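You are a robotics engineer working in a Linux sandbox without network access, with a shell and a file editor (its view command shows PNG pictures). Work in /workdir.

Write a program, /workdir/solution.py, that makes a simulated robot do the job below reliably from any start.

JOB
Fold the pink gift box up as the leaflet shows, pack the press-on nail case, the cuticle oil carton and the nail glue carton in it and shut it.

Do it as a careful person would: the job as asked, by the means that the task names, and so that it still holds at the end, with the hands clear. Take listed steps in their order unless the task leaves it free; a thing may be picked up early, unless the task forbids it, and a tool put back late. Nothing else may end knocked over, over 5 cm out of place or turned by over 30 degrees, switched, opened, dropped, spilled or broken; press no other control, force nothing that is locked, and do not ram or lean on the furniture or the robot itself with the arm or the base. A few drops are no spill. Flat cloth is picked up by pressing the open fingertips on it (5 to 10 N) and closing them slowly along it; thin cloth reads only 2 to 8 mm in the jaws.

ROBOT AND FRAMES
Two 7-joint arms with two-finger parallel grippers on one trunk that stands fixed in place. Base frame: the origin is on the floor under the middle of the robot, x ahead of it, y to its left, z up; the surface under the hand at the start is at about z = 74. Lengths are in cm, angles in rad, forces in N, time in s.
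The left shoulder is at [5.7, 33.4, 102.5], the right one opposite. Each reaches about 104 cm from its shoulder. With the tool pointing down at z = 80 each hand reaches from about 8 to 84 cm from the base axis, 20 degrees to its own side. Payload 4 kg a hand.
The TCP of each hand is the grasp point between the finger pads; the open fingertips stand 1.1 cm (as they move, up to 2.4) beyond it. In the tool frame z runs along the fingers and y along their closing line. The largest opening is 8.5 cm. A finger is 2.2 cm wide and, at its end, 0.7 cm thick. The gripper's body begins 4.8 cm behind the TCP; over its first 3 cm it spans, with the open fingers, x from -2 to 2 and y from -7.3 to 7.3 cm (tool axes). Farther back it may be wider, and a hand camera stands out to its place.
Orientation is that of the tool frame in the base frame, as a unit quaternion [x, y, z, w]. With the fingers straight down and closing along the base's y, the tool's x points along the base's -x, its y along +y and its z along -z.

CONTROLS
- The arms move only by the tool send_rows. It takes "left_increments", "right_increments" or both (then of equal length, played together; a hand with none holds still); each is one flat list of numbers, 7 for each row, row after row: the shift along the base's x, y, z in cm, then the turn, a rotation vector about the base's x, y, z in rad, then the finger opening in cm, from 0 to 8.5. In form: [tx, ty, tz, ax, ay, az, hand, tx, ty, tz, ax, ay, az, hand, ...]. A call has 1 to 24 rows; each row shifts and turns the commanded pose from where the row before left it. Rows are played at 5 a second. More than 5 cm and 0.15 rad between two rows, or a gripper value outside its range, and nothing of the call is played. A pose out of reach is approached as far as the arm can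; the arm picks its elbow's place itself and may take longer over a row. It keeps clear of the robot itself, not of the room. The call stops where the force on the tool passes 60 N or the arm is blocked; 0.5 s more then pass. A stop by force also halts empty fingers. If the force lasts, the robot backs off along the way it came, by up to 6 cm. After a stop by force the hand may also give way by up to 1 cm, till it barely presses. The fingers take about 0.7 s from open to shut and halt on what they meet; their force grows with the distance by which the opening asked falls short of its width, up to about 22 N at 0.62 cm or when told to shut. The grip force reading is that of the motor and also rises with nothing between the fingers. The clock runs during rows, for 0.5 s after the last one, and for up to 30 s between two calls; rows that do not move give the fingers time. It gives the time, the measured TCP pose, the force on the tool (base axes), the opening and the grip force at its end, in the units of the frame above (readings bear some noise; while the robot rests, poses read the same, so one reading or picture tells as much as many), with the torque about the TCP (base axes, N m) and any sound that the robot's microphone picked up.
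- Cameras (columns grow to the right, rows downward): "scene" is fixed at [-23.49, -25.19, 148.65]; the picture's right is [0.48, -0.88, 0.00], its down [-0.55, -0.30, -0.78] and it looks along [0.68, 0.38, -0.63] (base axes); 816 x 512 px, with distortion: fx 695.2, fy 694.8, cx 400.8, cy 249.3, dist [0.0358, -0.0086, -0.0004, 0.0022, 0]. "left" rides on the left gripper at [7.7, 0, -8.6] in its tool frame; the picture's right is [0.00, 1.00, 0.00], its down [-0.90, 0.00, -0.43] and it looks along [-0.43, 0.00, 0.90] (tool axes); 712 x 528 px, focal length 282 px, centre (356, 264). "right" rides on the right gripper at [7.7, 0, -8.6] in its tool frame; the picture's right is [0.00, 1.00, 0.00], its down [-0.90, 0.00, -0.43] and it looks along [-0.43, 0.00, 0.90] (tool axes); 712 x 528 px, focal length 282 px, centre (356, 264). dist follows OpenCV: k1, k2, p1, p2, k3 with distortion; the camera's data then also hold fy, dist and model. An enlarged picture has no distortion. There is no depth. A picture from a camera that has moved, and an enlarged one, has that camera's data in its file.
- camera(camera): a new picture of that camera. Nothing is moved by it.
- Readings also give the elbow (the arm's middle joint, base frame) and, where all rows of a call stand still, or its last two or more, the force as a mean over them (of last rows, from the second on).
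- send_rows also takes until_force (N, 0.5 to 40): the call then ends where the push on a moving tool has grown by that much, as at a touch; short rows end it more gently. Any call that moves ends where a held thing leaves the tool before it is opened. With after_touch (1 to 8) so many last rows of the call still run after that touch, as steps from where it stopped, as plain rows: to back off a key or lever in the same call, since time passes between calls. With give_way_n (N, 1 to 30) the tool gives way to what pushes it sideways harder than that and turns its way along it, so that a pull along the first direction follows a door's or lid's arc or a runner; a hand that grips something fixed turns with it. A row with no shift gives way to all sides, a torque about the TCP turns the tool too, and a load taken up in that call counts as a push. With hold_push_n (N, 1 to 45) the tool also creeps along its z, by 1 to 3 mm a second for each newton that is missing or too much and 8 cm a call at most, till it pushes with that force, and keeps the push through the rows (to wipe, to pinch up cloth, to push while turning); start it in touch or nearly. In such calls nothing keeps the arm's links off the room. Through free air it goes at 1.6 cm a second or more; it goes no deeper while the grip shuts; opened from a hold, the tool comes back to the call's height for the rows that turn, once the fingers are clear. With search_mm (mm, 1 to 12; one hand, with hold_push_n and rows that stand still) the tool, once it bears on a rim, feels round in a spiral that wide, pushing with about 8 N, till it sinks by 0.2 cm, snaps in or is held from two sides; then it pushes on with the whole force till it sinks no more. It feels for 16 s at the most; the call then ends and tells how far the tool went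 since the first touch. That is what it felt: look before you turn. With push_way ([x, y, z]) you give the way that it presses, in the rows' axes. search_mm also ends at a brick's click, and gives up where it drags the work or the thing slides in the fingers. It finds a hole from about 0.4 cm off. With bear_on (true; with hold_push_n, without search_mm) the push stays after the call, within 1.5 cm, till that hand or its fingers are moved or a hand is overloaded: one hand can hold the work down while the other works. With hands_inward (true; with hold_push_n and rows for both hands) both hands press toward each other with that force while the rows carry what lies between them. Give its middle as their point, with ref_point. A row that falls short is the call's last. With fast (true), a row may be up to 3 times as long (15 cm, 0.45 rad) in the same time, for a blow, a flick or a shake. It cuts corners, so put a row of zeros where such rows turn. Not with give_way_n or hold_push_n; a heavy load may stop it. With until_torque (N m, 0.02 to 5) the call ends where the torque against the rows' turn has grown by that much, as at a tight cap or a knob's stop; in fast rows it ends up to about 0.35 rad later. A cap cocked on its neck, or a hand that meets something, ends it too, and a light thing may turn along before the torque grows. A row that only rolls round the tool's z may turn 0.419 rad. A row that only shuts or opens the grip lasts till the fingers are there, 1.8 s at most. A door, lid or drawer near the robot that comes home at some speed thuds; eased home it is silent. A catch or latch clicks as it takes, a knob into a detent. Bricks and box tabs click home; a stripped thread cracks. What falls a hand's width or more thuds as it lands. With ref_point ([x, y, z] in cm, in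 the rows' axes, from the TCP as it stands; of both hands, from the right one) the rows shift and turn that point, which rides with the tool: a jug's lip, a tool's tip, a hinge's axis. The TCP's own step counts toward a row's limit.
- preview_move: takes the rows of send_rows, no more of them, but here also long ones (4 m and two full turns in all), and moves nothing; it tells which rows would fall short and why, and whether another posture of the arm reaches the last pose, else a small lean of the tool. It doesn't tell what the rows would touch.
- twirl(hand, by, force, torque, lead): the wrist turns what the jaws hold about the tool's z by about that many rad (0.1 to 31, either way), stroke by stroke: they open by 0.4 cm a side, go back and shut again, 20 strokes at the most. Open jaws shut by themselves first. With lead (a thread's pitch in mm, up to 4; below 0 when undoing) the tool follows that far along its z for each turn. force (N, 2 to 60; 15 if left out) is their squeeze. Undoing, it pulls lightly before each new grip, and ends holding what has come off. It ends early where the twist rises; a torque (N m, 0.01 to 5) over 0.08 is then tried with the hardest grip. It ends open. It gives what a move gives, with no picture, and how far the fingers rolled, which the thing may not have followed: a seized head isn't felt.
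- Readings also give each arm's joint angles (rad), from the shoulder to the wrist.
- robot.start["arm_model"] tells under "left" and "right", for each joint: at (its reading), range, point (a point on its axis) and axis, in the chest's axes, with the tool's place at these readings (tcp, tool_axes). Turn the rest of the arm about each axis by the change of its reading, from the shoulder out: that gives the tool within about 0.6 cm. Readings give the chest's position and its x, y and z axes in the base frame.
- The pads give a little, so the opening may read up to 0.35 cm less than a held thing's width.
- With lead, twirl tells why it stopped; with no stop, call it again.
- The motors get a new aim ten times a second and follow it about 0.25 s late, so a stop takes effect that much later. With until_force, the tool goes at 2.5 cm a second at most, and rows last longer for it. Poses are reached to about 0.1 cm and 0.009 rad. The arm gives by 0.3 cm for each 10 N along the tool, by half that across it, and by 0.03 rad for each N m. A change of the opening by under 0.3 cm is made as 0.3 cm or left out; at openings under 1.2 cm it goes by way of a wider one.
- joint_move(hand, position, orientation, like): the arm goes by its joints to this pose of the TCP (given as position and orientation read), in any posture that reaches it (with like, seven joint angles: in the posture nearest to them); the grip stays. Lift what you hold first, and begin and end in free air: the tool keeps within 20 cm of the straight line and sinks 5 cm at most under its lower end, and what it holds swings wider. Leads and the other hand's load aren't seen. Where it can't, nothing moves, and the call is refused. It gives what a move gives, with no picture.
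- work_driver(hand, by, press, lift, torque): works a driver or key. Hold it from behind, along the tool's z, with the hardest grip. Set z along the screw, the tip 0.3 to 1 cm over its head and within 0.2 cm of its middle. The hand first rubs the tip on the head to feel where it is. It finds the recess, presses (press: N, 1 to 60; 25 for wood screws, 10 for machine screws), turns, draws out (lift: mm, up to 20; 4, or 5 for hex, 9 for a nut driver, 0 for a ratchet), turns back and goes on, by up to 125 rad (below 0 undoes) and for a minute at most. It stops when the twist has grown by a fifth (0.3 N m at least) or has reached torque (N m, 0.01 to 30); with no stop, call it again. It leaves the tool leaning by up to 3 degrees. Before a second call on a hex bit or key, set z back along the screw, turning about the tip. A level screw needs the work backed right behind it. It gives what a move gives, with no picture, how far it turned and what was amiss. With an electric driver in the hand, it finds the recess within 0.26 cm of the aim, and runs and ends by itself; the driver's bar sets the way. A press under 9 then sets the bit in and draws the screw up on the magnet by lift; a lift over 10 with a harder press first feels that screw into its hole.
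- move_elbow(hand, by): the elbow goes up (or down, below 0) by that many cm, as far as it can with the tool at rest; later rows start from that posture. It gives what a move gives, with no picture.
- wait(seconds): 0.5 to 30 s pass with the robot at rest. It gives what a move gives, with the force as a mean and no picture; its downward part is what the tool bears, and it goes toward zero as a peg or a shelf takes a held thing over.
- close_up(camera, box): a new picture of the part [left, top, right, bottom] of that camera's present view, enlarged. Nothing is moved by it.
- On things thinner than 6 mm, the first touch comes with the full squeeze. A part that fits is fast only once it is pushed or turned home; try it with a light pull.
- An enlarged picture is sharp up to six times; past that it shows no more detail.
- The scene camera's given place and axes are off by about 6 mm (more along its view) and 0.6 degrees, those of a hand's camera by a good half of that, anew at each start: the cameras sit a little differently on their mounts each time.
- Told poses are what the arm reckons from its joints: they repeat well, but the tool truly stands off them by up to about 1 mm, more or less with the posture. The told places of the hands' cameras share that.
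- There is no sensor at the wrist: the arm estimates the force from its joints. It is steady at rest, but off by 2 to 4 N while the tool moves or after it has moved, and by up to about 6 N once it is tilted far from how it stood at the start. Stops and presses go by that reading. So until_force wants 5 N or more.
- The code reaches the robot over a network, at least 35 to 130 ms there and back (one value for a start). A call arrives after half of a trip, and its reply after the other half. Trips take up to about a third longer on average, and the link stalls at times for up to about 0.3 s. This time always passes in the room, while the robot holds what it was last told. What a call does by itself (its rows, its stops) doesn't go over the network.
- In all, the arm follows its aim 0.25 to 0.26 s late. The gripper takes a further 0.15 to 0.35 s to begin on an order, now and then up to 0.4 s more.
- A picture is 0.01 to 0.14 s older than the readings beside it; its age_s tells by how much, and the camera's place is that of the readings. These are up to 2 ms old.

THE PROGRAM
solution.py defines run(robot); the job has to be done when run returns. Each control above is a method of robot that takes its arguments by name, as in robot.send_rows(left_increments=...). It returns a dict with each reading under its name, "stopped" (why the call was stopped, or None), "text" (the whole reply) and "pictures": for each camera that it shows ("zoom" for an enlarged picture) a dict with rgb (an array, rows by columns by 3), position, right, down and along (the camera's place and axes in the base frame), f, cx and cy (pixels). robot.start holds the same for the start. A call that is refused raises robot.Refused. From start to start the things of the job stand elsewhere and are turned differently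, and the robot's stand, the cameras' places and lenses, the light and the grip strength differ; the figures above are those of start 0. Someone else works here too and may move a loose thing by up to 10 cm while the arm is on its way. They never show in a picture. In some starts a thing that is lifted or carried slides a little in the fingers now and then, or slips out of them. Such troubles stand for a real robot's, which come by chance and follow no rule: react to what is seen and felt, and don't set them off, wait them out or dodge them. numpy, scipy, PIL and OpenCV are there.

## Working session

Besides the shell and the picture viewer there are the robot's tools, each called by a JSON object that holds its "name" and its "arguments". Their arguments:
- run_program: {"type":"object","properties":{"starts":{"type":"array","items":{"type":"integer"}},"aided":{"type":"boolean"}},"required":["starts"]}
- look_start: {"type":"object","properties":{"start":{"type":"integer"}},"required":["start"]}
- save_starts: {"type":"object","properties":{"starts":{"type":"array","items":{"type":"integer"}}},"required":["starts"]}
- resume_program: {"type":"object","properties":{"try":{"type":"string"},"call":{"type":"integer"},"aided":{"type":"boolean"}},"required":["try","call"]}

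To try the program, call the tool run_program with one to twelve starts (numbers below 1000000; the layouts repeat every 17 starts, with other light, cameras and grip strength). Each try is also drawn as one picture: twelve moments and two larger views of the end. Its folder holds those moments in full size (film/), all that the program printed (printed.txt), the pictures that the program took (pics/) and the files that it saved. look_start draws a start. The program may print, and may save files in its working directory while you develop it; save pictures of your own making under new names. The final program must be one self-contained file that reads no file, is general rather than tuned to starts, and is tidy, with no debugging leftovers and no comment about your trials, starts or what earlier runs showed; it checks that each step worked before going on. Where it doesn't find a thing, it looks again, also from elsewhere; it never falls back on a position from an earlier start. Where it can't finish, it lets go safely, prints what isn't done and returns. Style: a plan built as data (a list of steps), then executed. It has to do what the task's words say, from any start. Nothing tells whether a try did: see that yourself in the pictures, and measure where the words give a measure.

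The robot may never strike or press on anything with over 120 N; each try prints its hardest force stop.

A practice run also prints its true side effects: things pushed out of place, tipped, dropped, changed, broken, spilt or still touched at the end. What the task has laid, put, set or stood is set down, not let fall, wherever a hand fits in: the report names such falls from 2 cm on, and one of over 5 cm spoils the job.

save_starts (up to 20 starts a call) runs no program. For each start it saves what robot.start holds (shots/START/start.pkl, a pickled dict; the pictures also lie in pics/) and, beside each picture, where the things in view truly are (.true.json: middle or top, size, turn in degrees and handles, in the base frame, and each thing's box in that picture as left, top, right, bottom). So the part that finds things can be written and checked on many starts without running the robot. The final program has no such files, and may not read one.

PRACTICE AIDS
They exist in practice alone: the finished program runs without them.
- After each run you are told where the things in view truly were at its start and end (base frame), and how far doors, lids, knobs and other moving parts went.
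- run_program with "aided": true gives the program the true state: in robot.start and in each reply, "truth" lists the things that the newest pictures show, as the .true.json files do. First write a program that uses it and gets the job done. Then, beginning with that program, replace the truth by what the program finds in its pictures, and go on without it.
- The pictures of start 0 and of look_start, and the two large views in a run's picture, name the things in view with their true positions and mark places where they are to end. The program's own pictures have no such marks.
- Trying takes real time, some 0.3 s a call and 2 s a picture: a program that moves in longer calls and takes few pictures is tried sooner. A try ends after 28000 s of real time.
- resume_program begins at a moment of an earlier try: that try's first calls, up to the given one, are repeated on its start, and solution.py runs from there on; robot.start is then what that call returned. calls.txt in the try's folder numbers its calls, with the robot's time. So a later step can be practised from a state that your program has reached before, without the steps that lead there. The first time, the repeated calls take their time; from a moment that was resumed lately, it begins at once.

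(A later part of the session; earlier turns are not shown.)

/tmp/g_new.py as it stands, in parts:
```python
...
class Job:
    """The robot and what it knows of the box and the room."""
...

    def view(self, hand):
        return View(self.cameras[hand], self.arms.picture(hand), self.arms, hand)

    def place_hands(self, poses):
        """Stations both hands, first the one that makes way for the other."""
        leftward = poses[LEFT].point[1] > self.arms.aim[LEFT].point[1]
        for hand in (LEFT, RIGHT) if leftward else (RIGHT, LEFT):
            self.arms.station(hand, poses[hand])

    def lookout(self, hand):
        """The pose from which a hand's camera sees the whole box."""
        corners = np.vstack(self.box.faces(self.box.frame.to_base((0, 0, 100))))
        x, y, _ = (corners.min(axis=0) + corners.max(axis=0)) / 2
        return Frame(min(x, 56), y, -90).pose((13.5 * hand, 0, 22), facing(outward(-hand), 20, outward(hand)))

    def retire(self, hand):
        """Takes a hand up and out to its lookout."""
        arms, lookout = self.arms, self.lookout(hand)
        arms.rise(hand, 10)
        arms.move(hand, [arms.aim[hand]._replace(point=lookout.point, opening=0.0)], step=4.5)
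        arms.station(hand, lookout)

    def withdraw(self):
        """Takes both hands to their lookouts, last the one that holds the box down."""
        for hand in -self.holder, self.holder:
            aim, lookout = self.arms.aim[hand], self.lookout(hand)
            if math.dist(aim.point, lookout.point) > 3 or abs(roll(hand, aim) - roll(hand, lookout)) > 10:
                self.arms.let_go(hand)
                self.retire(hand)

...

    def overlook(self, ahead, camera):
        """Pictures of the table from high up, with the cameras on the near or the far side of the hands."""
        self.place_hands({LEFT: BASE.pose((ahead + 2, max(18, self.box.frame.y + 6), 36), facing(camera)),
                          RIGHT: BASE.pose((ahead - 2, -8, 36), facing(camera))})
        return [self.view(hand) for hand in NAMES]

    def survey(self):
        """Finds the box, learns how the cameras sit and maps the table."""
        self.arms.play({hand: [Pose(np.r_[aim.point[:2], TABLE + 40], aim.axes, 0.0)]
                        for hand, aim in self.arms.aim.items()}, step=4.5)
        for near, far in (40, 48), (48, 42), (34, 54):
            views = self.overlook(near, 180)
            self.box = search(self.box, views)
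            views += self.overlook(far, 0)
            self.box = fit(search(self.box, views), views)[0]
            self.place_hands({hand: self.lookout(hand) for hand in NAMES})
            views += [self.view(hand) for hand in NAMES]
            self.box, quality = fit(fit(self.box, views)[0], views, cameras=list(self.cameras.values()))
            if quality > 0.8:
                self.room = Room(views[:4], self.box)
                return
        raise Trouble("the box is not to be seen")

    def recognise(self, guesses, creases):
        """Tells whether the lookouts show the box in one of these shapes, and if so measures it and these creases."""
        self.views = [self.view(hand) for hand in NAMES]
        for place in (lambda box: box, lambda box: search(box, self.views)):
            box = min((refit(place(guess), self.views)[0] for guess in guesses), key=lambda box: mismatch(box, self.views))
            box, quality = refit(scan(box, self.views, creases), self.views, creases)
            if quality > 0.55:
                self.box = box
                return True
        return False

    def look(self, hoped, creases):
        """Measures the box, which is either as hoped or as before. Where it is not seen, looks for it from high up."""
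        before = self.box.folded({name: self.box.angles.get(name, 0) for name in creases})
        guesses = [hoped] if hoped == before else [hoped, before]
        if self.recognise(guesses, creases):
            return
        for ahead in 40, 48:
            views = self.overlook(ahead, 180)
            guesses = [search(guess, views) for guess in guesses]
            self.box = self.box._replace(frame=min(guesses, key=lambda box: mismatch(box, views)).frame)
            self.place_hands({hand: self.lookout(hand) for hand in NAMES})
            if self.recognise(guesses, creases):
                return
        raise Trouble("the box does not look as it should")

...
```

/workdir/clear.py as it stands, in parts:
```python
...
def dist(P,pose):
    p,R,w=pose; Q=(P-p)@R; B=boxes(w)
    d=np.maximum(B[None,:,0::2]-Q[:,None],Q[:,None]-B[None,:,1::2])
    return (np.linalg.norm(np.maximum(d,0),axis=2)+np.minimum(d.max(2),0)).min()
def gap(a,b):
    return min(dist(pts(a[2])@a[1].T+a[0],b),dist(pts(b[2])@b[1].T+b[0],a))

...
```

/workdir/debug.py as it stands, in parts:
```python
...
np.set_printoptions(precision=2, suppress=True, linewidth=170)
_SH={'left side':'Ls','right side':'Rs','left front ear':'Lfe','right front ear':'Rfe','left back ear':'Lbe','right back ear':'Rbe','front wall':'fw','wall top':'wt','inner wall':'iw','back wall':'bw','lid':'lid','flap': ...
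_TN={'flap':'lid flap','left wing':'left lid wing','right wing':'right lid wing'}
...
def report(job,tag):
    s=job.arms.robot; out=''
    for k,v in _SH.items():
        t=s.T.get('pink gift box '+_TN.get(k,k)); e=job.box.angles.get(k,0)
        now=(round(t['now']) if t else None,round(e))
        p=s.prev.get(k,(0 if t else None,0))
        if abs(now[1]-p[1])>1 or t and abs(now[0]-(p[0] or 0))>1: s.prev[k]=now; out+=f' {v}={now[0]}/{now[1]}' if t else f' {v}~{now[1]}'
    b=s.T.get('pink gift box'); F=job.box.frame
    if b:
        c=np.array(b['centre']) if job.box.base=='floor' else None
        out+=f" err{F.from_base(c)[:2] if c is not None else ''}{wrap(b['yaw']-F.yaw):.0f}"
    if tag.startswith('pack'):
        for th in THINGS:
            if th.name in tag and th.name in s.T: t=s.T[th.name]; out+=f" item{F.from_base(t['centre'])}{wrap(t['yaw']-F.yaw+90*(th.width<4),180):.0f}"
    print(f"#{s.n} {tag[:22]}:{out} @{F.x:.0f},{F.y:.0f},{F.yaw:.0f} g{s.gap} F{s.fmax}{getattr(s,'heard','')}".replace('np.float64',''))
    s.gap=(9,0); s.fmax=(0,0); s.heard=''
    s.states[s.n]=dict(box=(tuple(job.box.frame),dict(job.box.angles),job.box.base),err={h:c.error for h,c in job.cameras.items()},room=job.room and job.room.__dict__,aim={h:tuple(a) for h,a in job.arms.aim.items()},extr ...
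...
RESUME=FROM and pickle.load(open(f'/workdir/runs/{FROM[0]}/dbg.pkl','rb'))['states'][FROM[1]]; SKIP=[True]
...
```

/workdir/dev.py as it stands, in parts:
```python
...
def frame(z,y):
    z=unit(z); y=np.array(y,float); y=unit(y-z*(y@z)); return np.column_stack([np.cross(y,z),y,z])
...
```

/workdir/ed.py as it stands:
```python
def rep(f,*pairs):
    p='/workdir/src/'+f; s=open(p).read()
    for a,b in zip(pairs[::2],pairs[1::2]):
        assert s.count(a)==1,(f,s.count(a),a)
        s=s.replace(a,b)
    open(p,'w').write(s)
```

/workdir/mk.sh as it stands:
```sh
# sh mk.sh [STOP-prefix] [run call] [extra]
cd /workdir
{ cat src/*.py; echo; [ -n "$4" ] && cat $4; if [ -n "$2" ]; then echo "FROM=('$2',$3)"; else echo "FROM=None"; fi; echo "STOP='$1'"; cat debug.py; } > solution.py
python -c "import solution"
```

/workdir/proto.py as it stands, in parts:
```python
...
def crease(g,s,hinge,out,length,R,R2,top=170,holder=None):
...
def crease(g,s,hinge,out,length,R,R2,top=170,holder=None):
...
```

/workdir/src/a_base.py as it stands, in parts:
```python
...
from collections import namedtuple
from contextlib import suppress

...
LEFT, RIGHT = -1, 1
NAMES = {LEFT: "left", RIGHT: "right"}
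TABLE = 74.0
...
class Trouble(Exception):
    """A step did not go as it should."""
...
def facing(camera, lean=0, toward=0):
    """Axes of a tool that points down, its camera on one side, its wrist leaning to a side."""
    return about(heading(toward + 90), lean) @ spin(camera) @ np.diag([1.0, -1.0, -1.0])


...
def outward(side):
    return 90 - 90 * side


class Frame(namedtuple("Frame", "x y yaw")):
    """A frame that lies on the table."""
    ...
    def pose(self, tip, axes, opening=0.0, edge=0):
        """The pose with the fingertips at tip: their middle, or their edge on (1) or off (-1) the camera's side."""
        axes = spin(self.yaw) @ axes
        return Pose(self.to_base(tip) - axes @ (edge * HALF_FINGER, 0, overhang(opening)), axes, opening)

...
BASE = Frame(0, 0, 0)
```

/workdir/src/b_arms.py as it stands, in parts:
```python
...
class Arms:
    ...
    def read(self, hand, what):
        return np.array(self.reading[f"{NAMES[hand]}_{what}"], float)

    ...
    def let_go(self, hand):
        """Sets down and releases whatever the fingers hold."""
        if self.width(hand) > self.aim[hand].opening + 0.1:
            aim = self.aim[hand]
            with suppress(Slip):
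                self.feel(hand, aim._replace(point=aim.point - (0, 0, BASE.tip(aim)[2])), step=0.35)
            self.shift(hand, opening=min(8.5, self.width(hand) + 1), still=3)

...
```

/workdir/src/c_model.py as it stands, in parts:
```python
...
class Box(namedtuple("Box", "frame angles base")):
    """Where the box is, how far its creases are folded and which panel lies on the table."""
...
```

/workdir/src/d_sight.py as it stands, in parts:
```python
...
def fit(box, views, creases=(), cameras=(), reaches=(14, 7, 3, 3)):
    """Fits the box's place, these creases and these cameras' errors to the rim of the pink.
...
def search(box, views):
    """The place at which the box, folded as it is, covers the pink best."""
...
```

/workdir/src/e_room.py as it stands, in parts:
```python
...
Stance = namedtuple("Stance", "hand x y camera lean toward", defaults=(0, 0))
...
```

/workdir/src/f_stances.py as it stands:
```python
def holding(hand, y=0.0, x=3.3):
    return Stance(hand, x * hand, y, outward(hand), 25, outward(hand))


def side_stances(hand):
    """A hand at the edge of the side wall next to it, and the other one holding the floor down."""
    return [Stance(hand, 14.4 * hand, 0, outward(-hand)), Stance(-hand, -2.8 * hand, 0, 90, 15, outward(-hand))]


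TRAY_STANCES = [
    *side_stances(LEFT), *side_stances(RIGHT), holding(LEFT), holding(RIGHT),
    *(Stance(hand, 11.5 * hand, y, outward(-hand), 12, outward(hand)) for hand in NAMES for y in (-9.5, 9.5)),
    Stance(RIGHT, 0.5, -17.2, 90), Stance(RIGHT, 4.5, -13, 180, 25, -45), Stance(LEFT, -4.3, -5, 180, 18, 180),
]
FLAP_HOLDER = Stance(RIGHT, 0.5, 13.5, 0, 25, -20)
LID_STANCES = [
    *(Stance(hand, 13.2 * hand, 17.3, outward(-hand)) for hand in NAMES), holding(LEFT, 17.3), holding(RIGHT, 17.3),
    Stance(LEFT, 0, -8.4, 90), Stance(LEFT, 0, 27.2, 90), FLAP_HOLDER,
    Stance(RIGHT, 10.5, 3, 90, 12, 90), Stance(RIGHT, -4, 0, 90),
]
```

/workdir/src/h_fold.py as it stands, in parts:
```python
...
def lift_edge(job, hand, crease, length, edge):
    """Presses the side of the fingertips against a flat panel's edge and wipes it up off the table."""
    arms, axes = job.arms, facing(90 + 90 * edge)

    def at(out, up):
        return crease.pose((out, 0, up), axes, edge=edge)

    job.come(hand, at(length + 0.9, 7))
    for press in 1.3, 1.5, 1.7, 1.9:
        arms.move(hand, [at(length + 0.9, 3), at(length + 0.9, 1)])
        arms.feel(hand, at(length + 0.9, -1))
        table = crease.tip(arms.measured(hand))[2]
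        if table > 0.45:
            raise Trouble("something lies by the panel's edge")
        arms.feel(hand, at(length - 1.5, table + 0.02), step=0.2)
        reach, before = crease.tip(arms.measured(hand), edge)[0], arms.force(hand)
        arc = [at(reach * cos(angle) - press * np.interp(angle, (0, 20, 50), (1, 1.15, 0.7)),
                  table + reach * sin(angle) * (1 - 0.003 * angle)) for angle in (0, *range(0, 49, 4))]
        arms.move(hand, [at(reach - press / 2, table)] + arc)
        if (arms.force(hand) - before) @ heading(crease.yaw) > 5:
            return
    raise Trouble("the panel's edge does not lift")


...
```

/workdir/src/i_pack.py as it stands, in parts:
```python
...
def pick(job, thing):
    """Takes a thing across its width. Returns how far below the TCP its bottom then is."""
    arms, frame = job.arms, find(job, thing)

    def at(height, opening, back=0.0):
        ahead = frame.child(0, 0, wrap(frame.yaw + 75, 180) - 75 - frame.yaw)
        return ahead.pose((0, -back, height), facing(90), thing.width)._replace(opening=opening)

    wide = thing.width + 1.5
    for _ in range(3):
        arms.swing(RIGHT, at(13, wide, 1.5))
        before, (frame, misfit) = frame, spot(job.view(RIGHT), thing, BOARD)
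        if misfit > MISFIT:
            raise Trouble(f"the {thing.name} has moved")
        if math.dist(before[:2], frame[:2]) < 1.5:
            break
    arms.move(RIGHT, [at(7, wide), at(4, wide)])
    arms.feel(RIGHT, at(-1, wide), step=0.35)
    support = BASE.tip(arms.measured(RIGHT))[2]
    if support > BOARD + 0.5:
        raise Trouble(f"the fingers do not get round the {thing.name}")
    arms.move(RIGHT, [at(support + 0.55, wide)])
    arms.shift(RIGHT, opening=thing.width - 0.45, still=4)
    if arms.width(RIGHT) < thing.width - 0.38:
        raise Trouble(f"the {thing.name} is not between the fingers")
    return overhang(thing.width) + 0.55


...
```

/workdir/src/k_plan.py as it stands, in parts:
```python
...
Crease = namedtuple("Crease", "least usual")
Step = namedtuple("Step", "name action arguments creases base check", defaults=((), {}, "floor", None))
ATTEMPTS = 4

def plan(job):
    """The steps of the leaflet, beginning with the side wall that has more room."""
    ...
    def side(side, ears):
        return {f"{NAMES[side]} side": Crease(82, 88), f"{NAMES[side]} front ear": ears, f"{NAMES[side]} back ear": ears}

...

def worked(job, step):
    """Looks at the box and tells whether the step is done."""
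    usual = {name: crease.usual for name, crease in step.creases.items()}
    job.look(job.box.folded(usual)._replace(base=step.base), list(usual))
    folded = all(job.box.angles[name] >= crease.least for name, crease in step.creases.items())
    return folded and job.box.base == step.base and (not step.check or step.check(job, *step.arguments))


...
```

```bash
cd /workdir; cp /tmp/g_new.py src/g_job.py; python - <<'E'
from ed import rep
rep('g_job.py',
'''    def overlook(self, ahead, camera):
        """Pictures of the table from high up, with the cameras on the near or the far side of the hands."""
        self.place_hands({LEFT: BASE.pose((ahead + 2, max(18, self.box.frame.y + 6), 36), facing(camera)),
                          RIGHT: BASE.pose((ahead - 2, -8, 36), facing(camera))})
        return [self.view(hand) for hand in NAMES]
''','''    def views_from(self, poses):
        self.place_hands(poses)
        return [self.view(hand) for hand in NAMES]

    def overlook(self, ahead):
        """Pictures of the whole table from high up."""
        return self.views_from({hand: BASE.pose((ahead, 3 - 17 * hand, 40), facing(180)) for hand in NAMES})
''',
'''        for near, far in (40, 48), (48, 42), (34, 54):
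            views = self.overlook(near, 180)
            self.box = search(self.box, views)
            views += self.overlook(far, 0)
            self.box = fit(search(self.box, views), views)[0]
            self.place_hands({hand: self.lookout(hand) for hand in NAMES})
            views += [self.view(hand) for hand in NAMES]
''','''        for ahead in 40, 46, 35:
            views = self.overlook(ahead)
            self.box = search(self.box, views)
            views += self.views_from({LEFT: BASE.pose((ahead + 10, max(18, self.box.frame.y + 6), 34), facing(0)),
                                      RIGHT: BASE.pose((ahead + 6, -4, 34), facing(0))})
            self.box = fit(search(self.box, views), views)[0]
            views += self.views_from({hand: self.lookout(hand) for hand in NAMES})
''',
'''        self.views = [self.view(hand) for hand in NAMES]
        for place in''','''        self.views = [self.view(hand) for hand in NAMES]
        for place in''',
'''        for ahead in 40, 48:
            views = self.overlook(ahead, 180)''','''        for ahead in 40, 46:
            views = self.overlook(ahead)''')
s=open('src/k_plan.py').read()
s=s[:s.index('def worked')]+'''def worked(job, step, slack):
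    """Looks at the box and tells whether the step is done, its creases allowed to fall short by slack."""
    usual = {name: crease.usual for name, crease in step.creases.items()}
    job.look(job.box.folded(usual)._replace(base=step.base), list(usual))
    folded = all(job.box.angles[name] >= crease.least - slack for name, crease in step.creases.items())
    return folded and job.box.base == step.base and (not step.check or step.check(job, *step.arguments))


def carry_out(job, step):
    """Does a step, again and again if need be, till it is seen to be done."""
    for attempt in range(ATTEMPTS):
        with job.tolerating(step.name):
            step.action(job, *step.arguments)
        job.withdraw()
        if worked(job, step, attempt):
            return
        print(f"{step.name}: not done yet")
    raise Trouble(f"{step.name} did not work")


def run(robot):
    job = Job(robot)
    steps = None
    try:
        job.survey()
        steps = plan(job)
        while steps:
            carry_out(job, steps[0])
            del steps[0]
        print("The box is folded, packed and shut.")
    except (Trouble, robot.Refused) as trouble:
        with job.tolerating("letting go"):
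            job.withdraw()
        print(f"Giving up: {trouble}.")
        print("Not done:", ", ".join(step.name for step in steps) if steps else "the whole job")
'''
s=s.replace("ATTEMPTS = 4","ATTEMPTS = 5").replace("Crease(82, 88)","Crease(84, 88)")
open('src/k_plan.py','w').write(s)
rep('g_job.py','''    def view(self, hand):''','''    @contextmanager
    def tolerating(self, doing):
        """Reports what goes wrong instead of passing it on."""
        try:
            yield
        except (Trouble, self.arms.robot.Refused) as trouble:
            print(f"{doing}: {trouble}")

    def view(self, hand):''',
'''                self.arms.let_go(hand)
                self.retire(hand)''','''                for _ in range(3):
                    with self.tolerating(f"withdrawing the {NAMES[hand]} hand"):
                        self.arms.let_go(hand)
                        self.retire(hand)
                        break''')
rep('a_base.py','import suppress','import contextmanager, suppress')
s=open('debug.py').read()
s=s.replace('''    print(f"#{s.n} {tag[:22]}''','''    s.log.append(f"#{s.n} {tag[:22]}''')
s=s.replace('''    s.gap=(9,0); s.fmax=(0,0); s.heard=\'\'''','''    if s.gap[0]<0.6 or s.fmax[0]>45 or tag.startswith(('shut','lock')) or RESUME: print(s.log[-1])
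    s.gap=(9,0); s.fmax=(0,0); s.heard=\'\'''')
open('debug.py','w').write(s)
E
cat > rp.sh <<'E'
# sh rp.sh RUN : step reports
for d in /workdir/runs/$1*; do echo "-- ${d##*/}"; grep '^#' $d/log.txt | grep -E "${2:-.}" | cut -c1-${3:-150}; done
E
python dry.py | tail -22; sh mk.sh
```

```text
raising the left side (0.1, 'arms.move(hand, [at(reach - press / 2, table)] + a', 'L[ 9.8  0.5 -8.3] R[-0.5 -6.4 -7. ]') 24
making room for the tray (9, '') 42
raising the right side (0.1, 'arms.move(hand, [at(reach - press / 2, table)] + a', 'L[ 0.   6.3 -7.2] R[ 9.9 -0.  -8.5]') 64
folding in the left ears (1.3, 'arms.move(hand, [at(end, start, 1, 7.6), at(end, s', 'L[ 9.8  1.5 -8.3] R[-6.3 -2.7 -9.9]') 86
folding in the right ears (1.3, 'arms.move(hand, [at(end, start, 1, 7.6), at(end, s', 'L[ -5.4   1.7 -10.1] R[10.7 -2.5 -7.9]') 108
raising the front wall (1.8, 'job.arms.move(RIGHT, [at(*on_inner_wall(raised, 70', 'L[-1.9 -6.3 -6.4] R[ 2.4 -3.8 -0.2]') 130
locking the front wall (2.2, 'arms.rise(hand, 10)', 'L[-5.4 -1.7 -8.3] R[11.3 -0.6 -6.8]') 166
making room for the lid (9, '') 166
creasing the back wall (2.9, 'job.arms.move(LEFT, [at(tilt) for tilt in np.linsp', 'L[ 1.9  6.3 -4.8] R[ -3.9   6.3 -16.6]') 185
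folding the left wing (1.5, 'arms.move(hand, [at(reach - press / 2, table)] + a', 'L[ 9.8 -1.5 -8.3] R[-6.7 -1.5 -7.5]') 207
folding the flap (1.4, 'arms.move(hand, [at(reach - press / 2, table)] + a', 'L[-5.4  1.7 -8.3] R[-3.3 -6.1 -7. ]') 229
folding the right wing (1.5, 'arms.move(hand, [at(reach - press / 2, table)] + a', 'L[-5.4 -0.6 -8.3] R[11.3 -0.6 -8.3]') 252
setting the tray down (9, '') 264
packing the press-on nail case (3.7, 'arms.rise(hand, 10)', 'L[1.1 1.3 1.7] R[  9.6  -7.8 -13.7]') 283
packing the cuticle oil carton (5.3, 'arms.rise(hand, 10)', 'L[ 9.8  1.5 -8.3] R[  4.2  -8.8 -23.1]') 296
packing the nail glue carton (9, '') 309
   trouble the box is not under the hand
shutting the lid (9, '') 317
```

```bash
cd /workdir; python - <<'E'
from ed import rep
rep('f_stances.py','Stance(-hand, -2.8 * hand, 0, 90, 15, outward(-hand))','Stance(-hand, -3 * hand, 0, 90, 21, outward(-hand))')
rep('h_fold.py','for press in 1.3, 1.5, 1.7, 1.9:','for press in 1.3, 1.5, 1.7, 1.8:')
from off import *
import clear
b=Box(Frame(0,0,0),{'left side':90,'left front ear':-30,'left back ear':-30},'floor')
pts=np.array([[-8.15,y,TABLE+z] for y in np.arange(-6,6,.3) for z in np.arange(0,4.5,.3)])
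for lean,x in((15,-2.8),(21,-3)): print(clear.dist(pts,tuple(BASE.pose((x,0,.3),facing(90,lean,180)))))
E
python dry.py | head -3 | cut -c1-60; sh mk.sh
```

```text
0.048207386174136335
-0.28655860349738926
raising the left side (1.2, 'arms.move(hand, [at(reach - pre
making room for the tray (9, '') 42
raising the right side (1.2, 'arms.move(hand, [at(reach - pr
```

{"name": "run_program", "arguments": {"starts": [3,4,5,6,8,9], "aided": true}}

```text
start 3: the program ran to its end; ended at 942 s after 435 calls; force stops 0; side effects: none; picture: runs/056_start3/film.png
truly, at the start (base frame, cm): pink gift box middle [42.5, 17.4, 74.1], turned -95.0 degrees; press-on nail case middle [48.3, -4.4, 75.6], turned -107.0 degrees; pink gift box inside top [42.7, 17.4, 74.3], turned -95.0 degrees; cuticle oil carton middle [46.0, -12.1, 75.8], turned 163.0 degrees; nail glue carton middle [44.0, -18.6, 75.6], turned 163.0 degrees; pink gift box left back ear middle [51.7, 26.9, 74.1], turned to 0.0 degrees (shut 90.0, open 0.0); pink gift box left side middle [43.5, 27.7, 74.1], turned to 0.0 degrees (shut 90.0, open 0.0); pink gift box back wall middle [50.8, 16.6, 74.1], turned to -0.0 degrees (shut 90.0, open 0.0); pink gift box left lid wing middle [59.7, 25.1, 74.1], turned to 0.0 degrees (shut 90.0, open 0.0); order board middle [46.2, -11.3, 74.4], turned 163.0 degrees; pink gift box left front ear middle [35.0, 28.5, 74.1], turned to -0.0 degrees (shut 90.0, open 0.0); pink gift box lid middle [58.6, 15.9, 74.1], turned to -0.0 degrees (shut 90.0, open 0.0); pink gift box front wall middle [34.2, 18.2, 74.1], turned to -0.0 degrees (shut 90.0, open 0.0); pink gift box wall top middle [31.7, 18.4, 74.1], turned to -0.0 degrees (shut 90.0,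 open 0.0); pink gift box inner wall middle [29.3, 18.7, 74.1], turned to -0.0 degrees (shut 90.0, open 0.0); pink gift box right back ear middle [49.7, 6.4, 74.1], turned to 0.0 degrees (shut 90.0, open 0.0)
truly, at the end (base frame, cm): pink gift box middle [44.0, 16.8, 74.1], turned -85.0 degrees; pink gift box inside top [44.2, 16.8, 74.3], turned -85.0 degrees; pink gift box right lid wing middle [45.2, 9.2, 76.5], turned to 90.6 degrees (shut 90.0, open 0.0); pink gift box right side middle [44.8, 8.6, 76.3], turned to 89.8 degrees (shut 90.0, open 0.0); pink gift box left lid wing middle [43.9, 24.4, 76.5], turned to 94.3 degrees (shut 90.0, open 0.0); pink gift box left side middle [43.3, 24.9, 76.3], turned to 89.8 degrees (shut 90.0, open 0.0); pink gift box lid middle [44.7, 16.8, 78.1], turned to 96.0 degrees (shut 90.0, open 0.0); pink gift box wall top middle [38.2, 16.2, 78.5], turned to 79.1 degrees (shut 90.0, open 0.0); pink gift box back wall middle [50.3, 17.3, 76.3], turned to 87.3 degrees (shut 90.0, open 0.0); pink gift box inner wall middle [38.6, 16.3, 76.5], turned to 99.8 degrees (shut 90.0, open 0.0); pink gift box front wall middle [37.9, 16.2, 76.3], turned to 89.4 degrees (shut 90.0, open 0.0); pink gift box lid flap middle [39.0, 16.3, 76.1], turned to 83.5 degrees (shut 90.0, open 0.0); order board middle [46.2, -11.3, 74.4], turned 163.0 degrees; gift box leaflet middle [75.6, 57.8, 87.3], turned -86.0 degrees
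truly, parts that move: pink gift box left back ear turns from 90 (shut) to 0 (open) degrees: 0 at the start, -69.5 to 146 on the way, 89.3 at the end; pink gift box left side turns from 90 (shut) to 0 (open) degrees: 0 at the start, 0 to 158 on the way, 89.8 at the end; pink gift box back wall turns from 90 (shut) to 0 (open) degrees: -0 at the start, -0.4 to 90.6 on the way, 87.3 at the end; pink gift box left lid wing turns from 90 (shut) to 0 (open) degrees: 0 at the start, 0 to 164.8 on the way, 94.3 at the end; pink gift box left front ear turns from 90 (shut) to 0 (open) degrees: -0 at the start, -69.6 to 146.6 on the way, 89.6 at the end; pink gift box lid turns from 90 (shut) to 0 (open) degrees: -0 at the start, -0.2 to 96.2 on the way, 96 at the end; pink gift box front wall turns from 90 (shut) to 0 (open) degrees: -0 at the start, -0.2 to 90.7 on the way, 89.4 at the end; pink gift box wall top turns from 90 (shut) to 0 (open) degrees: -0 at the start, -0 to 80.3 on the way, 79.1 at the end
raising the right side: not done yet
#212 locking the front wall: Ls=89/89 Lfe=90/84 Rfe=90/86 fw=89/89 wt=80/94 iw=99/87 err[-0.08  0.04]-0 @46,18,-86 g((2.9), 205) F(32, 179) 204:click, click
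folding the flap: the panel's edge does not lift
#435 shutting the lid: Lbe=89/83 Rbe=89/88 bw=87/86 lid=96/93 flap=84/88 err[-0.21 -0.  ]0 @44,17,-85 g((1.8), 419) F(26, 417)
The box is folded, packed and shut.
calls 435 t 942 real 529

start 4: the program ran to its end; ended at 937 s after 438 calls; force stops 0; side effects: none; picture: runs/056_start4/film.png
truly, at the start (base frame, cm): pink gift box middle [48.6, 17.8, 74.1], turned -75.0 degrees; press-on nail case middle [42.1, -5.2, 75.6], turned -97.0 degrees; pink gift box inside top [48.8, 17.8, 74.3], turned -75.0 degrees; cuticle oil carton middle [41.1, -13.1, 75.8], turned 173.0 degrees; nail glue carton middle [40.3, -19.9, 75.6], turned 173.0 degrees; pink gift box left side middle [46.0, 27.8, 74.1], turned to 0.0 degrees (shut 90.0, open 0.0); pink gift box back wall middle [56.7, 19.9, 74.1], turned to -0.0 degrees (shut 90.0, open 0.0); pink gift box left back ear middle [54.0, 29.8, 74.1], turned to 0.0 degrees (shut 90.0, open 0.0); pink gift box front wall middle [40.6, 15.7, 74.1], turned to -0.0 degrees (shut 90.0, open 0.0); pink gift box left front ear middle [37.8, 25.6, 74.1], turned to -0.0 degrees (shut 90.0, open 0.0); pink gift box wall top middle [38.2, 15.1, 74.1], turned to -0.0 degrees (shut 90.0, open 0.0); pink gift box right side middle [51.2, 7.8, 74.1], turned to 0.0 degrees (shut 90.0, open 0.0); pink gift box lid middle [64.2, 21.8, 74.1], turned to -0.0 degrees (shut 90.0, open 0.0); pink gift box left lid wing middle [62.2, 30.9, 74.1], turned to 0.0 degrees (shut 90.0, open 0.0); pink gift box right back ear middle [59.2, 9.9, 74.1], turned to 0.0 degrees (shut 90.0, open 0.0); pink gift box inner wall middle [35.8, 14.5, 74.1], turned to -0.0 degrees (shut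 90.0, open 0.0)
truly, at the end (base frame, cm): pink gift box middle [44.8, 16.0, 74.1], turned -84.0 degrees; press-on nail case middle [44.5, 19.8, 75.1], turned -84.0 degrees; pink gift box inside top [45.0, 16.0, 74.3], turned -84.0 degrees; cuticle oil carton middle [41.1, -13.1, 75.8], turned 173.0 degrees; nail glue carton middle [40.3, -19.9, 75.6], turned 173.0 degrees; pink gift box left lid wing middle [56.7, 24.8, 82.2], turned to 94.2 degrees (shut 90.0, open 0.0); pink gift box right lid wing middle [58.2, 9.7, 82.2], turned to 92.0 degrees (shut 90.0, open 0.0); pink gift box lid flap middle [62.2, 17.7, 86.4], turned to 55.7 degrees (shut 90.0, open 0.0); pink gift box right side middle [45.7, 7.9, 76.3], turned to 89.9 degrees (shut 90.0, open 0.0); pink gift box lid middle [58.3, 17.3, 80.9], turned to -0.0 degrees (shut 90.0, open 0.0); pink gift box left back ear middle [50.3, 22.3, 76.3], turned to 85.2 degrees (shut 90.0, open 0.0); pink gift box right back ear middle [51.4, 10.9, 76.3], turned to 85.9 degrees (shut 90.0, open 0.0); pink gift box left side middle [44.0, 24.2, 76.3], turned to 88.6 degrees (shut 90.0, open 0.0); pink gift box wall top middle [39.0, 15.4, 78.5], turned to 80.0 degrees (shut 90.0, open 0.0); pink gift box back wall middle [52.6, 16.8, 75.6], turned to 42.3 degrees (shut 90.0, open 0.0); pink gift box left front ear middle [38.5, 20.9, 76.4], turned to 89.5 degrees (shut 90.0, open 0.0)
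truly, parts that move: pink gift box left side turns from 90 (shut) to 0 (open) degrees: 0 at the start, 0 to 158.2 on the way, 88.6 at the end; pink gift box back wall turns from 90 (shut) to 0 (open) degrees: -0 at the start, -0.9 to 90.6 on the way, 42.3 at the end; pink gift box left back ear turns from 90 (shut) to 0 (open) degrees: 0 at the start, -70.3 to 149.5 on the way, 85.2 at the end; pink gift box front wall turns from 90 (shut) to 0 (open) degrees: -0 at the start, -0 to 90.7 on the way, 89.4 at the end; pink gift box left front ear turns from 90 (shut) to 0 (open) degrees: -0 at the start, -70.4 to 146.9 on the way, 89.5 at the end; pink gift box wall top turns from 90 (shut) to 0 (open) degrees: -0 at the start, -0 to 80.6 on the way, 80 at the end; pink gift box right side turns from 90 (shut) to 0 (open) degrees: 0 at the start, 0 to 146.2 on the way, 89.9 at the end; pink gift box lid turns from 90 (shut) to 0 (open) degrees: -0 at the start, -0.3 to 1.7 on the way, -0 at the end
raising the left side: not done yet
raising the right side: not done yet
#231 locking the front wall: Rs=89/86 Lfe=90/87 Rfe=90/82 fw=89/88 wt=81/102 iw=98/87 err[-0.    0.04]0 @51,20,-76 g((2.9), 215) F(31, 197) 225:click, click
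packing the press-on nail case: not done yet
packing the press-on nail case: the press-on nail case has moved
packing the press-on nail case: not done yet
packing the press-on nail case: the press-on nail case has moved
packing the press-on nail case: not done yet
packing the press-on nail case: the press-on nail case has moved
packing the press-on nail case: not done yet
packing the press-on nail case: the press-on nail case has moved
packing the press-on nail case: not done yet
Giving up: packing the press-on nail case did not work.
Not done: packing the press-on nail case, packing the cuticle oil carton, packing the nail glue carton, shutting the lid
calls 438 t 937 real 574

start 5: the program ran to its end; ended at 1010 s after 464 calls; force stops 0; side effects: none; picture: runs/056_start5/film.png
truly, at the start (base frame, cm): pink gift box middle [39.1, 18.7, 74.1], turned -98.0 degrees; press-on nail case middle [51.3, -16.8, 75.6], turned -176.0 degrees; pink gift box inside top [39.3, 18.7, 74.3], turned -98.0 degrees; cuticle oil carton middle [43.3, -17.3, 75.8], turned 94.0 degrees; nail glue carton middle [36.5, -17.7, 75.6], turned 94.0 degrees; pink gift box back wall middle [47.3, 17.5, 74.1], turned to -0.0 degrees (shut 90.0, open 0.0); pink gift box lid middle [55.1, 16.4, 74.1], turned to -0.0 degrees (shut 90.0, open 0.0); pink gift box left lid wing middle [56.7, 25.5, 74.1], turned to 0.0 degrees (shut 90.0, open 0.0); pink gift box left back ear middle [48.8, 27.7, 74.1], turned to 0.0 degrees (shut 90.0, open 0.0); pink gift box lid flap middle [62.3, 15.3, 74.1], turned to 0.0 degrees (shut 90.0, open 0.0); pink gift box right lid wing middle [54.0, 7.2, 74.1], turned to 0.0 degrees (shut 90.0, open 0.0); pink gift box right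 back ear middle [45.8, 7.4, 74.1], turned to 0.0 degrees (shut 90.0, open 0.0); pink gift box left side middle [40.6, 28.9, 74.1], turned to 0.0 degrees (shut 90.0, open 0.0); pink gift box right side middle [37.6, 8.5, 74.1], turned to 0.0 degrees (shut 90.0, open 0.0); pink gift box front wall middle [30.9, 20.0, 74.1], turned to -0.0 degrees (shut 90.0, open 0.0); order board middle [44.1, -17.2, 74.4], turned 94.0 degrees
truly, at the end (base frame, cm): pink gift box middle [45.1, 13.4, 74.1], turned -84.0 degrees; pink gift box inside top [45.3, 13.4, 74.3], turned -84.0 degrees; pink gift box right lid wing middle [46.3, 5.8, 76.8], turned to 93.0 degrees (shut 90.0, open 0.0); pink gift box right side middle [45.9, 5.3, 76.3], turned to 89.8 degrees (shut 90.0, open 0.0); pink gift box left lid wing middle [44.8, 21.0, 76.8], turned to 93.6 degrees (shut 90.0, open 0.0); pink gift box left side middle [44.3, 21.5, 76.3], turned to 89.2 degrees (shut 90.0, open 0.0); pink gift box lid middle [45.8, 13.4, 78.4], turned to 93.4 degrees (shut 90.0, open 0.0); pink gift box wall top middle [39.3, 12.8, 78.5], turned to 85.6 degrees (shut 90.0, open 0.0); pink gift box back wall middle [51.3, 14.0, 76.3], turned to 87.1 degrees (shut 90.0, open 0.0); pink gift box lid flap middle [40.1, 12.9, 76.6], turned to 84.5 degrees (shut 90.0, open 0.0); pink gift box inner wall middle [39.6, 12.8, 76.4], turned to 94.9 degrees (shut 90.0, open 0.0); pink gift box front wall middle [38.9, 12.8, 76.3], turned to 89.4 degrees (shut 90.0, open 0.0); pink gift box left front ear middle [38.8, 18.2, 76.3], turned to 89.5 degrees (shut 90.0, open 0.0); order board middle [44.1, -17.2, 74.4], turned 94.0 degrees; gift box leaflet middle [70.3, 52.6, 87.3], turned -93.0 degrees
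truly, parts that move: pink gift box back wall turns from 90 (shut) to 0 (open) degrees: -0 at the start, -0.7 to 90.7 on the way, 87.1 at the end; pink gift box lid turns from 90 (shut) to 0 (open) degrees: -0 at the start, -0.2 to 93.5 on the way, 93.4 at the end; pink gift box left lid wing turns from 90 (shut) to 0 (open) degrees: 0 at the start, 0 to 164 on the way, 93.6 at the end; pink gift box left back ear turns from 90 (shut) to 0 (open) degrees: 0 at the start, -69.9 to 147.7 on the way, 89.3 at the end; pink gift box lid flap turns from 90 (shut) to 0 (open) degrees: 0 at the start, 0 to 106.5 on the way, 84.5 at the end; pink gift box right lid wing turns from 90 (shut) to 0 (open) degrees: 0 at the start, 0 to 162.9 on the way, 93 at the end; pink gift box right back ear turns from 90 (shut) to 0 (open) degrees: 0 at the start, -41.7 to 148.2 on the way, 89.3 at the end; pink gift box left side turns from 90 (shut) to 0 (open) degrees: 0 at the start, 0 to 158.1 on the way, 89.2 at the end
locking the front wall: stopped in row 2 (right hand): the held thing left the tool; the commanded pose is now the measured one
locking the front wall: not done yet
#237 locking the front wall: Ls=89/90 Rs=89/86 Lfe=90/85 Rfe=90/86 fw=89/89 wt=80/93 iw=99/87 err[0.1  0.14]0 @47,15,-82 g((2.9), 173) F(33, 204) 229:click, click
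#464 shutting the lid: Lbe=89/86 Rbe=89/85 wt=86/93 iw=95/87 bw=87/86 lid=93/92 flap=84/88 err[-0.19  0.1 ]0 @45,13,-84 g((2.1), 448) F(27, 446)
The box is folded, packed and shut.
calls 464 t 1010 real 562

start 6: the program ran to its end; ended at 570 s after 261 calls; force stops 0; side effects: nail box front is still touched; nail box roll is still touched; nail box left front ear is still touched; nail box inner is still touched; picture: runs/056_start6/film.png
truly, at the start (base frame, cm): pink gift box middle [41.2, 15.9, 74.1], turned -95.0 degrees; press-on nail case middle [39.8, -12.2, 75.6], turned -122.0 degrees; pink gift box inside top [41.4, 15.9, 74.3], turned -95.0 degrees; cuticle oil carton middle [35.6, -19.0, 75.8], turned 148.0 degrees; nail glue carton middle [32.0, -24.8, 75.6], turned 148.0 degrees; pink gift box left back ear middle [50.3, 25.4, 74.1], turned to 0.0 degrees (shut 90.0, open 0.0); pink gift box left lid wing middle [58.3, 23.8, 74.1], turned to 0.0 degrees (shut 90.0, open 0.0); pink gift box lid middle [57.3, 14.5, 74.1], turned to -0.0 degrees (shut 90.0, open 0.0); pink gift box left side middle [42.1, 26.1, 74.1], turned to 0.0 degrees (shut 90.0, open 0.0); pink gift box back wall middle [49.5, 15.2, 74.1], turned to -0.0 degrees (shut 90.0, open 0.0); pink gift box lid flap middle [64.6, 13.9, 74.1], turned to 0.0 degrees (shut 90.0, open 0.0); gift box leaflet middle [69.1, 48.2, 87.3], turned -96.0 degrees; order board middle [36.0, -18.4, 74.4], turned 148.0 degrees; pink gift box left front ear middle [33.5, 26.8, 74.1], turned to -0.0 degrees (shut 90.0, open 0.0); pink gift box right lid wing middle [56.8, 5.3, 74.1], turned to 0.0 degrees (shut 90.0, open 0.0); pink gift box right back ear middle [48.6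, 4.9, 74.1], turned to 0.0 degrees (shut 90.0, open 0.0)
truly, at the end (base frame, cm): pink gift box middle [46.3, 65.2, 82.0], turned 61.0 degrees; press-on nail case middle [39.8, -12.2, 75.6], turned -122.0 degrees; pink gift box inside top [46.2, 65.4, 82.1], turned 61.0 degrees; cuticle oil carton middle [35.6, -19.0, 75.8], turned 148.0 degrees; nail glue carton middle [32.0, -24.8, 75.6], turned 148.0 degrees; pink gift box left front ear middle [51.2, 61.7, 88.9], turned to 87.2 degrees (shut 90.0, open 0.0); pink gift box front wall middle [52.8, 63.7, 83.1], turned to 83.9 degrees (shut 90.0, open 0.0); pink gift box wall top middle [54.0, 65.5, 84.3], turned to 2.9 degrees (shut 90.0, open 0.0); pink gift box inner wall middle [54.3, 67.6, 85.5], turned to 26.1 degrees (shut 90.0, open 0.0); pink gift box left side middle [45.0, 62.8, 90.7], turned to 71.1 degrees (shut 90.0, open 0.0); pink gift box right front ear middle [53.7, 66.5, 78.3], turned to 88.9 degrees (shut 90.0, open 0.0); pink gift box left back ear middle [40.6, 67.4, 89.1], turned to 84.1 degrees (shut 90.0, open 0.0); pink gift box right side middle [49.2, 70.5, 76.0], turned to 87.3 degrees (shut 90.0, open 0.0); pink gift box back wall middle [38.8, 68.8, 81.8], turned to -14.7 degrees (shut 90.0, open 0.0); pink gift box right back ear middle [43.3, 72.5, 78.2], turned to 83.0 degrees (shut 90.0, open 0.0); gift box leaflet middle [70.0, 51.4, 87.3], turned -94.0 degrees
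truly, parts that move: pink gift box left back ear turns from 90 (shut) to 0 (open) degrees: 0 at the start, -67.1 to 148 on the way, 84.1 at the end; pink gift box left lid wing turns from 90 (shut) to 0 (open) degrees: 0 at the start, 0 to 1.4 on the way, 1 at the end; pink gift box lid turns from 90 (shut) to 0 (open) degrees: -0 at the start, -0.2 to 0.3 on the way, -0.1 at the end; pink gift box left side turns from 90 (shut) to 0 (open) degrees: 0 at the start, 0 to 157.3 on the way, 71.1 at the end; pink gift box back wall turns from 90 (shut) to 0 (open) degrees: -0 at the start, -19.7 to 2.6 on the way, -14.7 at the end; pink gift box lid flap turns from 90 (shut) to 0 (open) degrees: 0 at the start, 0 to 0 on the way, -0 at the end; pink gift box left front ear turns from 90 (shut) to 0 (open) degrees: -0 at the start, -67.1 to 146.2 on the way, 87.2 at the end; pink gift box right lid wing turns from 90 (shut) to 0 (open) degrees: 0 at the start, 0 to 0.1 on the way, 0.1 at the end
locking the front wall: stopped in row 1 (right hand): the held thing left the tool; the commanded pose is now the measured one
locking the front wall: not done yet
locking the front wall: stopped in row 2 (right hand): the held thing left the tool; the commanded pose is now the measured one
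  refused joint_move it found no way there; nothing moved
#241 locking the front wall: Ls=66/89 Rs=87/85 Lfe=90/85 Rfe=90/84 fw=90/53 wt=-2/-25 iw=9/173 bw=-19/0 err[-3.8  26.88]-44 @73,72,100 g((2.8), 181) F(32, 201)
withdrawing the right hand: a pose was out of reach
withdrawing the right hand: a pose was out of reach
withdrawing the right hand: a pose was out of reach
withdrawing the left hand: stopped in row 2 (left hand): the arm was blocked (forearm on something outside); the commanded pose is now the measured one
withdrawing the left hand: stopped in row 2 (left hand): the arm was blocked (forearm on something outside); the commanded pose is now the measured one
withdrawing the left hand: stopped in row 2 (left hand): the arm was blocked (forearm on something outside); the commanded pose is now the measured one
Giving up: stopped in row 12 (left hand): the arm was blocked (forearm on something outside); the commanded pose is now the measured one.
Not done: locking the front wall, making room for the lid, creasing the back wall, folding the left wing, folding the flap, folding the right wing, setting the tray down, packing the press-on nail case, packing the cuticle oil carton, packing the nail glue carton, shutting the lid
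calls 260 t 570 real 373

start 8: the program ran to its end; ended at 777 s after 373 calls; force stops 0; side effects: nail box front is still touched; nail box roll is still touched; nail box inner is still touched; nail box left front ear is still touched; picture: runs/056_start8/film.png
truly, at the start (base frame, cm): pink gift box middle [52.8, 23.2, 74.1], turned -105.0 degrees; press-on nail case middle [45.3, -18.6, 75.6], turned 117.0 degrees; pink gift box inside top [53.0, 23.1, 74.3], turned -105.0 degrees; cuticle oil carton middle [41.7, -11.4, 75.8], turned 27.0 degrees; nail glue carton middle [38.7, -5.3, 75.6], turned 27.0 degrees; order board middle [42.1, -12.1, 74.4], turned 27.0 degrees; pink gift box front wall middle [44.8, 25.3, 74.1], turned to -0.0 degrees (shut 90.0, open 0.0); pink gift box wall top middle [42.4, 26.0, 74.1], turned to -0.0 degrees (shut 90.0, open 0.0); pink gift box inner wall middle [40.0, 26.6, 74.1], turned to -0.0 degrees (shut 90.0, open 0.0); pink gift box left front ear middle [47.3, 35.3, 74.1], turned to -0.0 degrees (shut 90.0, open 0.0); pink gift box right back ear middle [58.1, 11.1, 74.1], turned to 0.0 degrees (shut 90.0, open 0.0); pink gift box left side middle [55.5, 33.1, 74.1], turned to 0.0 degrees (shut 90.0, open 0.0); pink gift box right side middle [50.1, 13.2, 74.1], turned to 0.0 degrees (shut 90.0, open 0.0); pink gift box right lid wing middle [66.2, 9.9, 74.1], turned to 0.0 degrees (shut 90.0, open 0.0); pink gift box right front ear middle [41.9, 15.4, 74.1], turned to -0.0 degrees (shut 90.0, open 0.0); pink gift box back wall middle [60.8, 21.0, 74.1], turned to -0.0 degrees (shut 90.0, open 0.0)
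truly, at the end (base frame, cm): pink gift box middle [47.5, 73.1, 82.4], turned 69.0 degrees; press-on nail case middle [45.3, -18.6, 75.6], turned 117.0 degrees; pink gift box inside top [47.4, 73.3, 82.5], turned 69.0 degrees; cuticle oil carton middle [41.7, -11.4, 75.8], turned 27.0 degrees; nail glue carton middle [38.7, -5.3, 75.6], turned 27.0 degrees; pink gift box left front ear middle [52.1, 69.0, 89.1], turned to 89.4 degrees (shut 90.0, open 0.0); pink gift box wall top middle [54.3, 74.3, 85.8], turned to 0.1 degrees (shut 90.0, open 0.0); pink gift box inner wall middle [54.6, 76.0, 87.6], turned to 6.9 degrees (shut 90.0, open 0.0); pink gift box front wall middle [53.8, 72.6, 84.1], turned to 89.8 degrees (shut 90.0, open 0.0); pink gift box left side middle [45.7, 68.6, 90.1], turned to 70.0 degrees (shut 90.0, open 0.0); pink gift box left back ear middle [40.7, 72.6, 88.9], turned to 82.6 degrees (shut 90.0, open 0.0); pink gift box right side middle [50.1, 80.2, 77.9], turned to 81.9 degrees (shut 90.0, open 0.0); pink gift box back wall middle [39.6, 75.7, 82.0], turned to -6.1 degrees (shut 90.0, open 0.0); pink gift box right back ear middle [43.8, 80.7, 79.7], turned to 85.1 degrees (shut 90.0, open 0.0); gift box leaflet middle [70.6, 58.8, 87.3], turned -84.0 degrees; pink gift box lid middle [32.1, 77.1, 80.7], turned to -7.4 degrees (shut 90.0, open 0.0)
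truly, parts that move: pink gift box front wall turns from 90 (shut) to 0 (open) degrees: -0 at the start, -0 to 90.6 on the way, 89.8 at the end; pink gift box wall top turns from 90 (shut) to 0 (open) degrees: -0 at the start, -2.1 to 20.8 on the way, 0.1 at the end; pink gift box inner wall turns from 90 (shut) to 0 (open) degrees: -0 at the start, -0 to 115.8 on the way, 6.9 at the end; pink gift box left front ear turns from 90 (shut) to 0 (open) degrees: -0 at the start, -68.1 to 147.1 on the way, 89.4 at the end; pink gift box right back ear turns from 90 (shut) to 0 (open) degrees: 0 at the start, -43.6 to 150.5 on the way, 85.1 at the end; pink gift box left side turns from 90 (shut) to 0 (open) degrees: 0 at the start, 0 to 157.6 on the way, 70 at the end; pink gift box right side turns from 90 (shut) to 0 (open) degrees: 0 at the start, 0 to 150.5 on the way, 81.9 at the end; pink gift box right lid wing turns from 90 (shut) to 0 (open) degrees: 0 at the start, 0 to 0.9 on the way, 0.8 at the end
raising the right side: not done yet
locking the front wall: stopped in row 2 (right hand): the held thing left the tool; the commanded pose is now the measured one
locking the front wall: not done yet
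locking the front wall: stopped in row 2 (right hand): the held thing left the tool; the commanded pose is now the measured one
withdrawing the right hand: stopped in row 1 (right hand): the held thing left the tool; the commanded pose is now the measured one
locking the front wall: not done yet
locking the front wall: stopped in row 2 (right hand): the held thing left the tool; the commanded pose is now the measured one
withdrawing the left hand: stopped in row 3 (left hand): the held thing left the tool; the commanded pose is now the measured one
locking the front wall: not done yet
locking the front wall: stopped in row 4 (left hand): the held thing left the tool; the commanded pose is now the measured one
  refused joint_move it found no way there; nothing moved
#353 locking the front wall: Ls=71/89 Rs=82/89 Lfe=90/86 Rfe=90/85 fw=90/54 wt=-1/32 iw=7/176 bw=-14/0 lid=-10/0 err[ 8.01 19.76]-49 @68,76,117 g((2.7), 204) F(33, 225)
withdrawing the right hand: a pose was out of reach
withdrawing the right hand: a pose was out of reach
withdrawing the right hand: a pose was out of reach
withdrawing the left hand: stopped in row 2 (left hand): the arm was blocked (hand on something outside); the commanded pose is now the measured one
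withdrawing the left hand: stopped in row 1 (left hand): the arm was blocked (hand on something outside); the commanded pose is now the measured one
withdrawing the left hand: stopped in row 1 (left hand): the arm was blocked (forearm on something outside); the commanded pose is now the measured one
Giving up: a pose was out of reach.
Not done: locking the front wall, making room for the lid, creasing the back wall, folding the left wing, folding the flap, folding the right wing, setting the tray down, packing the press-on nail case, packing the cuticle oil carton, packing the nail glue carton, shutting the lid
calls 372 t 777 real 494

start 9: the program ran to its end; ended at 864 s after 402 calls; force stops 0; side effects: none; picture: runs/056_start9/film.png
truly, at the start (base frame, cm): pink gift box middle [43.8, 7.9, 74.1], turned -103.0 degrees; press-on nail case middle [36.0, -16.7, 75.6], turned -17.0 degrees; pink gift box inside top [43.9, 7.9, 74.3], turned -103.0 degrees; cuticle oil carton middle [43.7, -19.1, 75.8], turned -107.0 degrees; nail glue carton middle [50.2, -21.0, 75.6], turned -107.0 degrees; order board middle [42.9, -18.8, 74.4], turned -107.0 degrees; pink gift box left side middle [46.0, 18.0, 74.1], turned to 0.0 degrees (shut 90.0, open 0.0); pink gift box left front ear middle [37.7, 19.9, 74.1], turned to -0.0 degrees (shut 90.0, open 0.0); pink gift box front wall middle [35.6, 9.8, 74.1], turned to -0.0 degrees (shut 90.0, open 0.0); pink gift box left back ear middle [54.1, 16.2, 74.1], turned to 0.0 degrees (shut 90.0, open 0.0); pink gift box back wall middle [51.9, 6.1, 74.1], turned to -0.0 degrees (shut 90.0, open 0.0); pink gift box wall top middle [33.2, 10.3, 74.1], turned to -0.0 degrees (shut 90.0, open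 0.0); pink gift box inner wall middle [30.8, 10.9, 74.1], turned to -0.0 degrees (shut 90.0, open 0.0); pink gift box right side middle [41.5, -2.1, 74.1], turned to 0.0 degrees (shut 90.0, open 0.0); pink gift box right front ear middle [33.2, -0.2, 74.1], turned to -0.0 degrees (shut 90.0, open 0.0); pink gift box left lid wing middle [61.8, 13.4, 74.1], turned to 0.0 degrees (shut 90.0, open 0.0)
truly, at the end (base frame, cm): pink gift box middle [45.8, 8.2, 74.1], turned -86.0 degrees; pink gift box inside top [45.9, 8.2, 74.3], turned -86.0 degrees; pink gift box right lid wing middle [46.9, 0.7, 76.5], turned to 93.8 degrees (shut 90.0, open 0.0); pink gift box right side middle [46.4, 0.1, 76.3], turned to 89.8 degrees (shut 90.0, open 0.0); pink gift box left lid wing middle [45.7, 15.9, 76.5], turned to 91.9 degrees (shut 90.0, open 0.0); pink gift box left side middle [45.2, 16.4, 76.3], turned to 89.8 degrees (shut 90.0, open 0.0); pink gift box lid middle [46.5, 8.3, 78.1], turned to 96.0 degrees (shut 90.0, open 0.0); pink gift box wall top middle [39.9, 7.8, 78.5], turned to 80.2 degrees (shut 90.0, open 0.0); pink gift box back wall middle [52.0, 8.7, 76.3], turned to 87.3 degrees (shut 90.0, open 0.0); pink gift box inner wall middle [40.3, 7.8, 76.4], turned to 99.7 degrees (shut 90.0, open 0.0); pink gift box lid flap middle [40.7, 7.8, 76.1], turned to 82.2 degrees (shut 90.0, open 0.0); pink gift box front wall middle [39.6, 7.8, 76.3], turned to 89.5 degrees (shut 90.0, open 0.0); order board middle [42.9, -18.8, 74.4], turned -107.0 degrees; gift box leaflet middle [65.6, 49.6, 87.3], turned -91.0 degrees
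truly, parts that move: pink gift box left side turns from 90 (shut) to 0 (open) degrees: 0 at the start, 0 to 157.2 on the way, 89.8 at the end; pink gift box left front ear turns from 90 (shut) to 0 (open) degrees: -0 at the start, -66.8 to 146.7 on the way, 89.6 at the end; pink gift box front wall turns from 90 (shut) to 0 (open) degrees: -0 at the start, -0 to 90.7 on the way, 89.5 at the end; pink gift box left back ear turns from 90 (shut) to 0 (open) degrees: 0 at the start, -66.7 to 148.8 on the way, 89.4 at the end; pink gift box back wall turns from 90 (shut) to 0 (open) degrees: -0 at the start, -0.2 to 90.6 on the way, 87.3 at the end; pink gift box wall top turns from 90 (shut) to 0 (open) degrees: -0 at the start, -0 to 80.6 on the way, 80.2 at the end; pink gift box inner wall turns from 90 (shut) to 0 (open) degrees: -0 at the start, -0 to 123.5 on the way, 99.7 at the end; pink gift box right side turns from 90 (shut) to 0 (open) degrees: 0 at the start, 0 to 151 on the way, 89.8 at the end
#193 locking the front wall: Ls=89/89 Rs=89/86 Lfe=90/83 Rfe=90/84 fw=89/89 wt=80/92 iw=99/87 err[0.   0.03]-0 @45,8,-85 g((2.8), 186) F(32, 160) 185:click, click
folding the flap: the panel's edge does not lift
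#402 shutting the lid: Lbe=89/86 Rbe=89/85 bw=87/84 lid=96/185 flap=82/88 err[0.43 0.04]-1 @46,9,-85 g((1.9), 386) F(27, 373)
The box is folded, packed and shut.
calls 402 t 864 real 491
```

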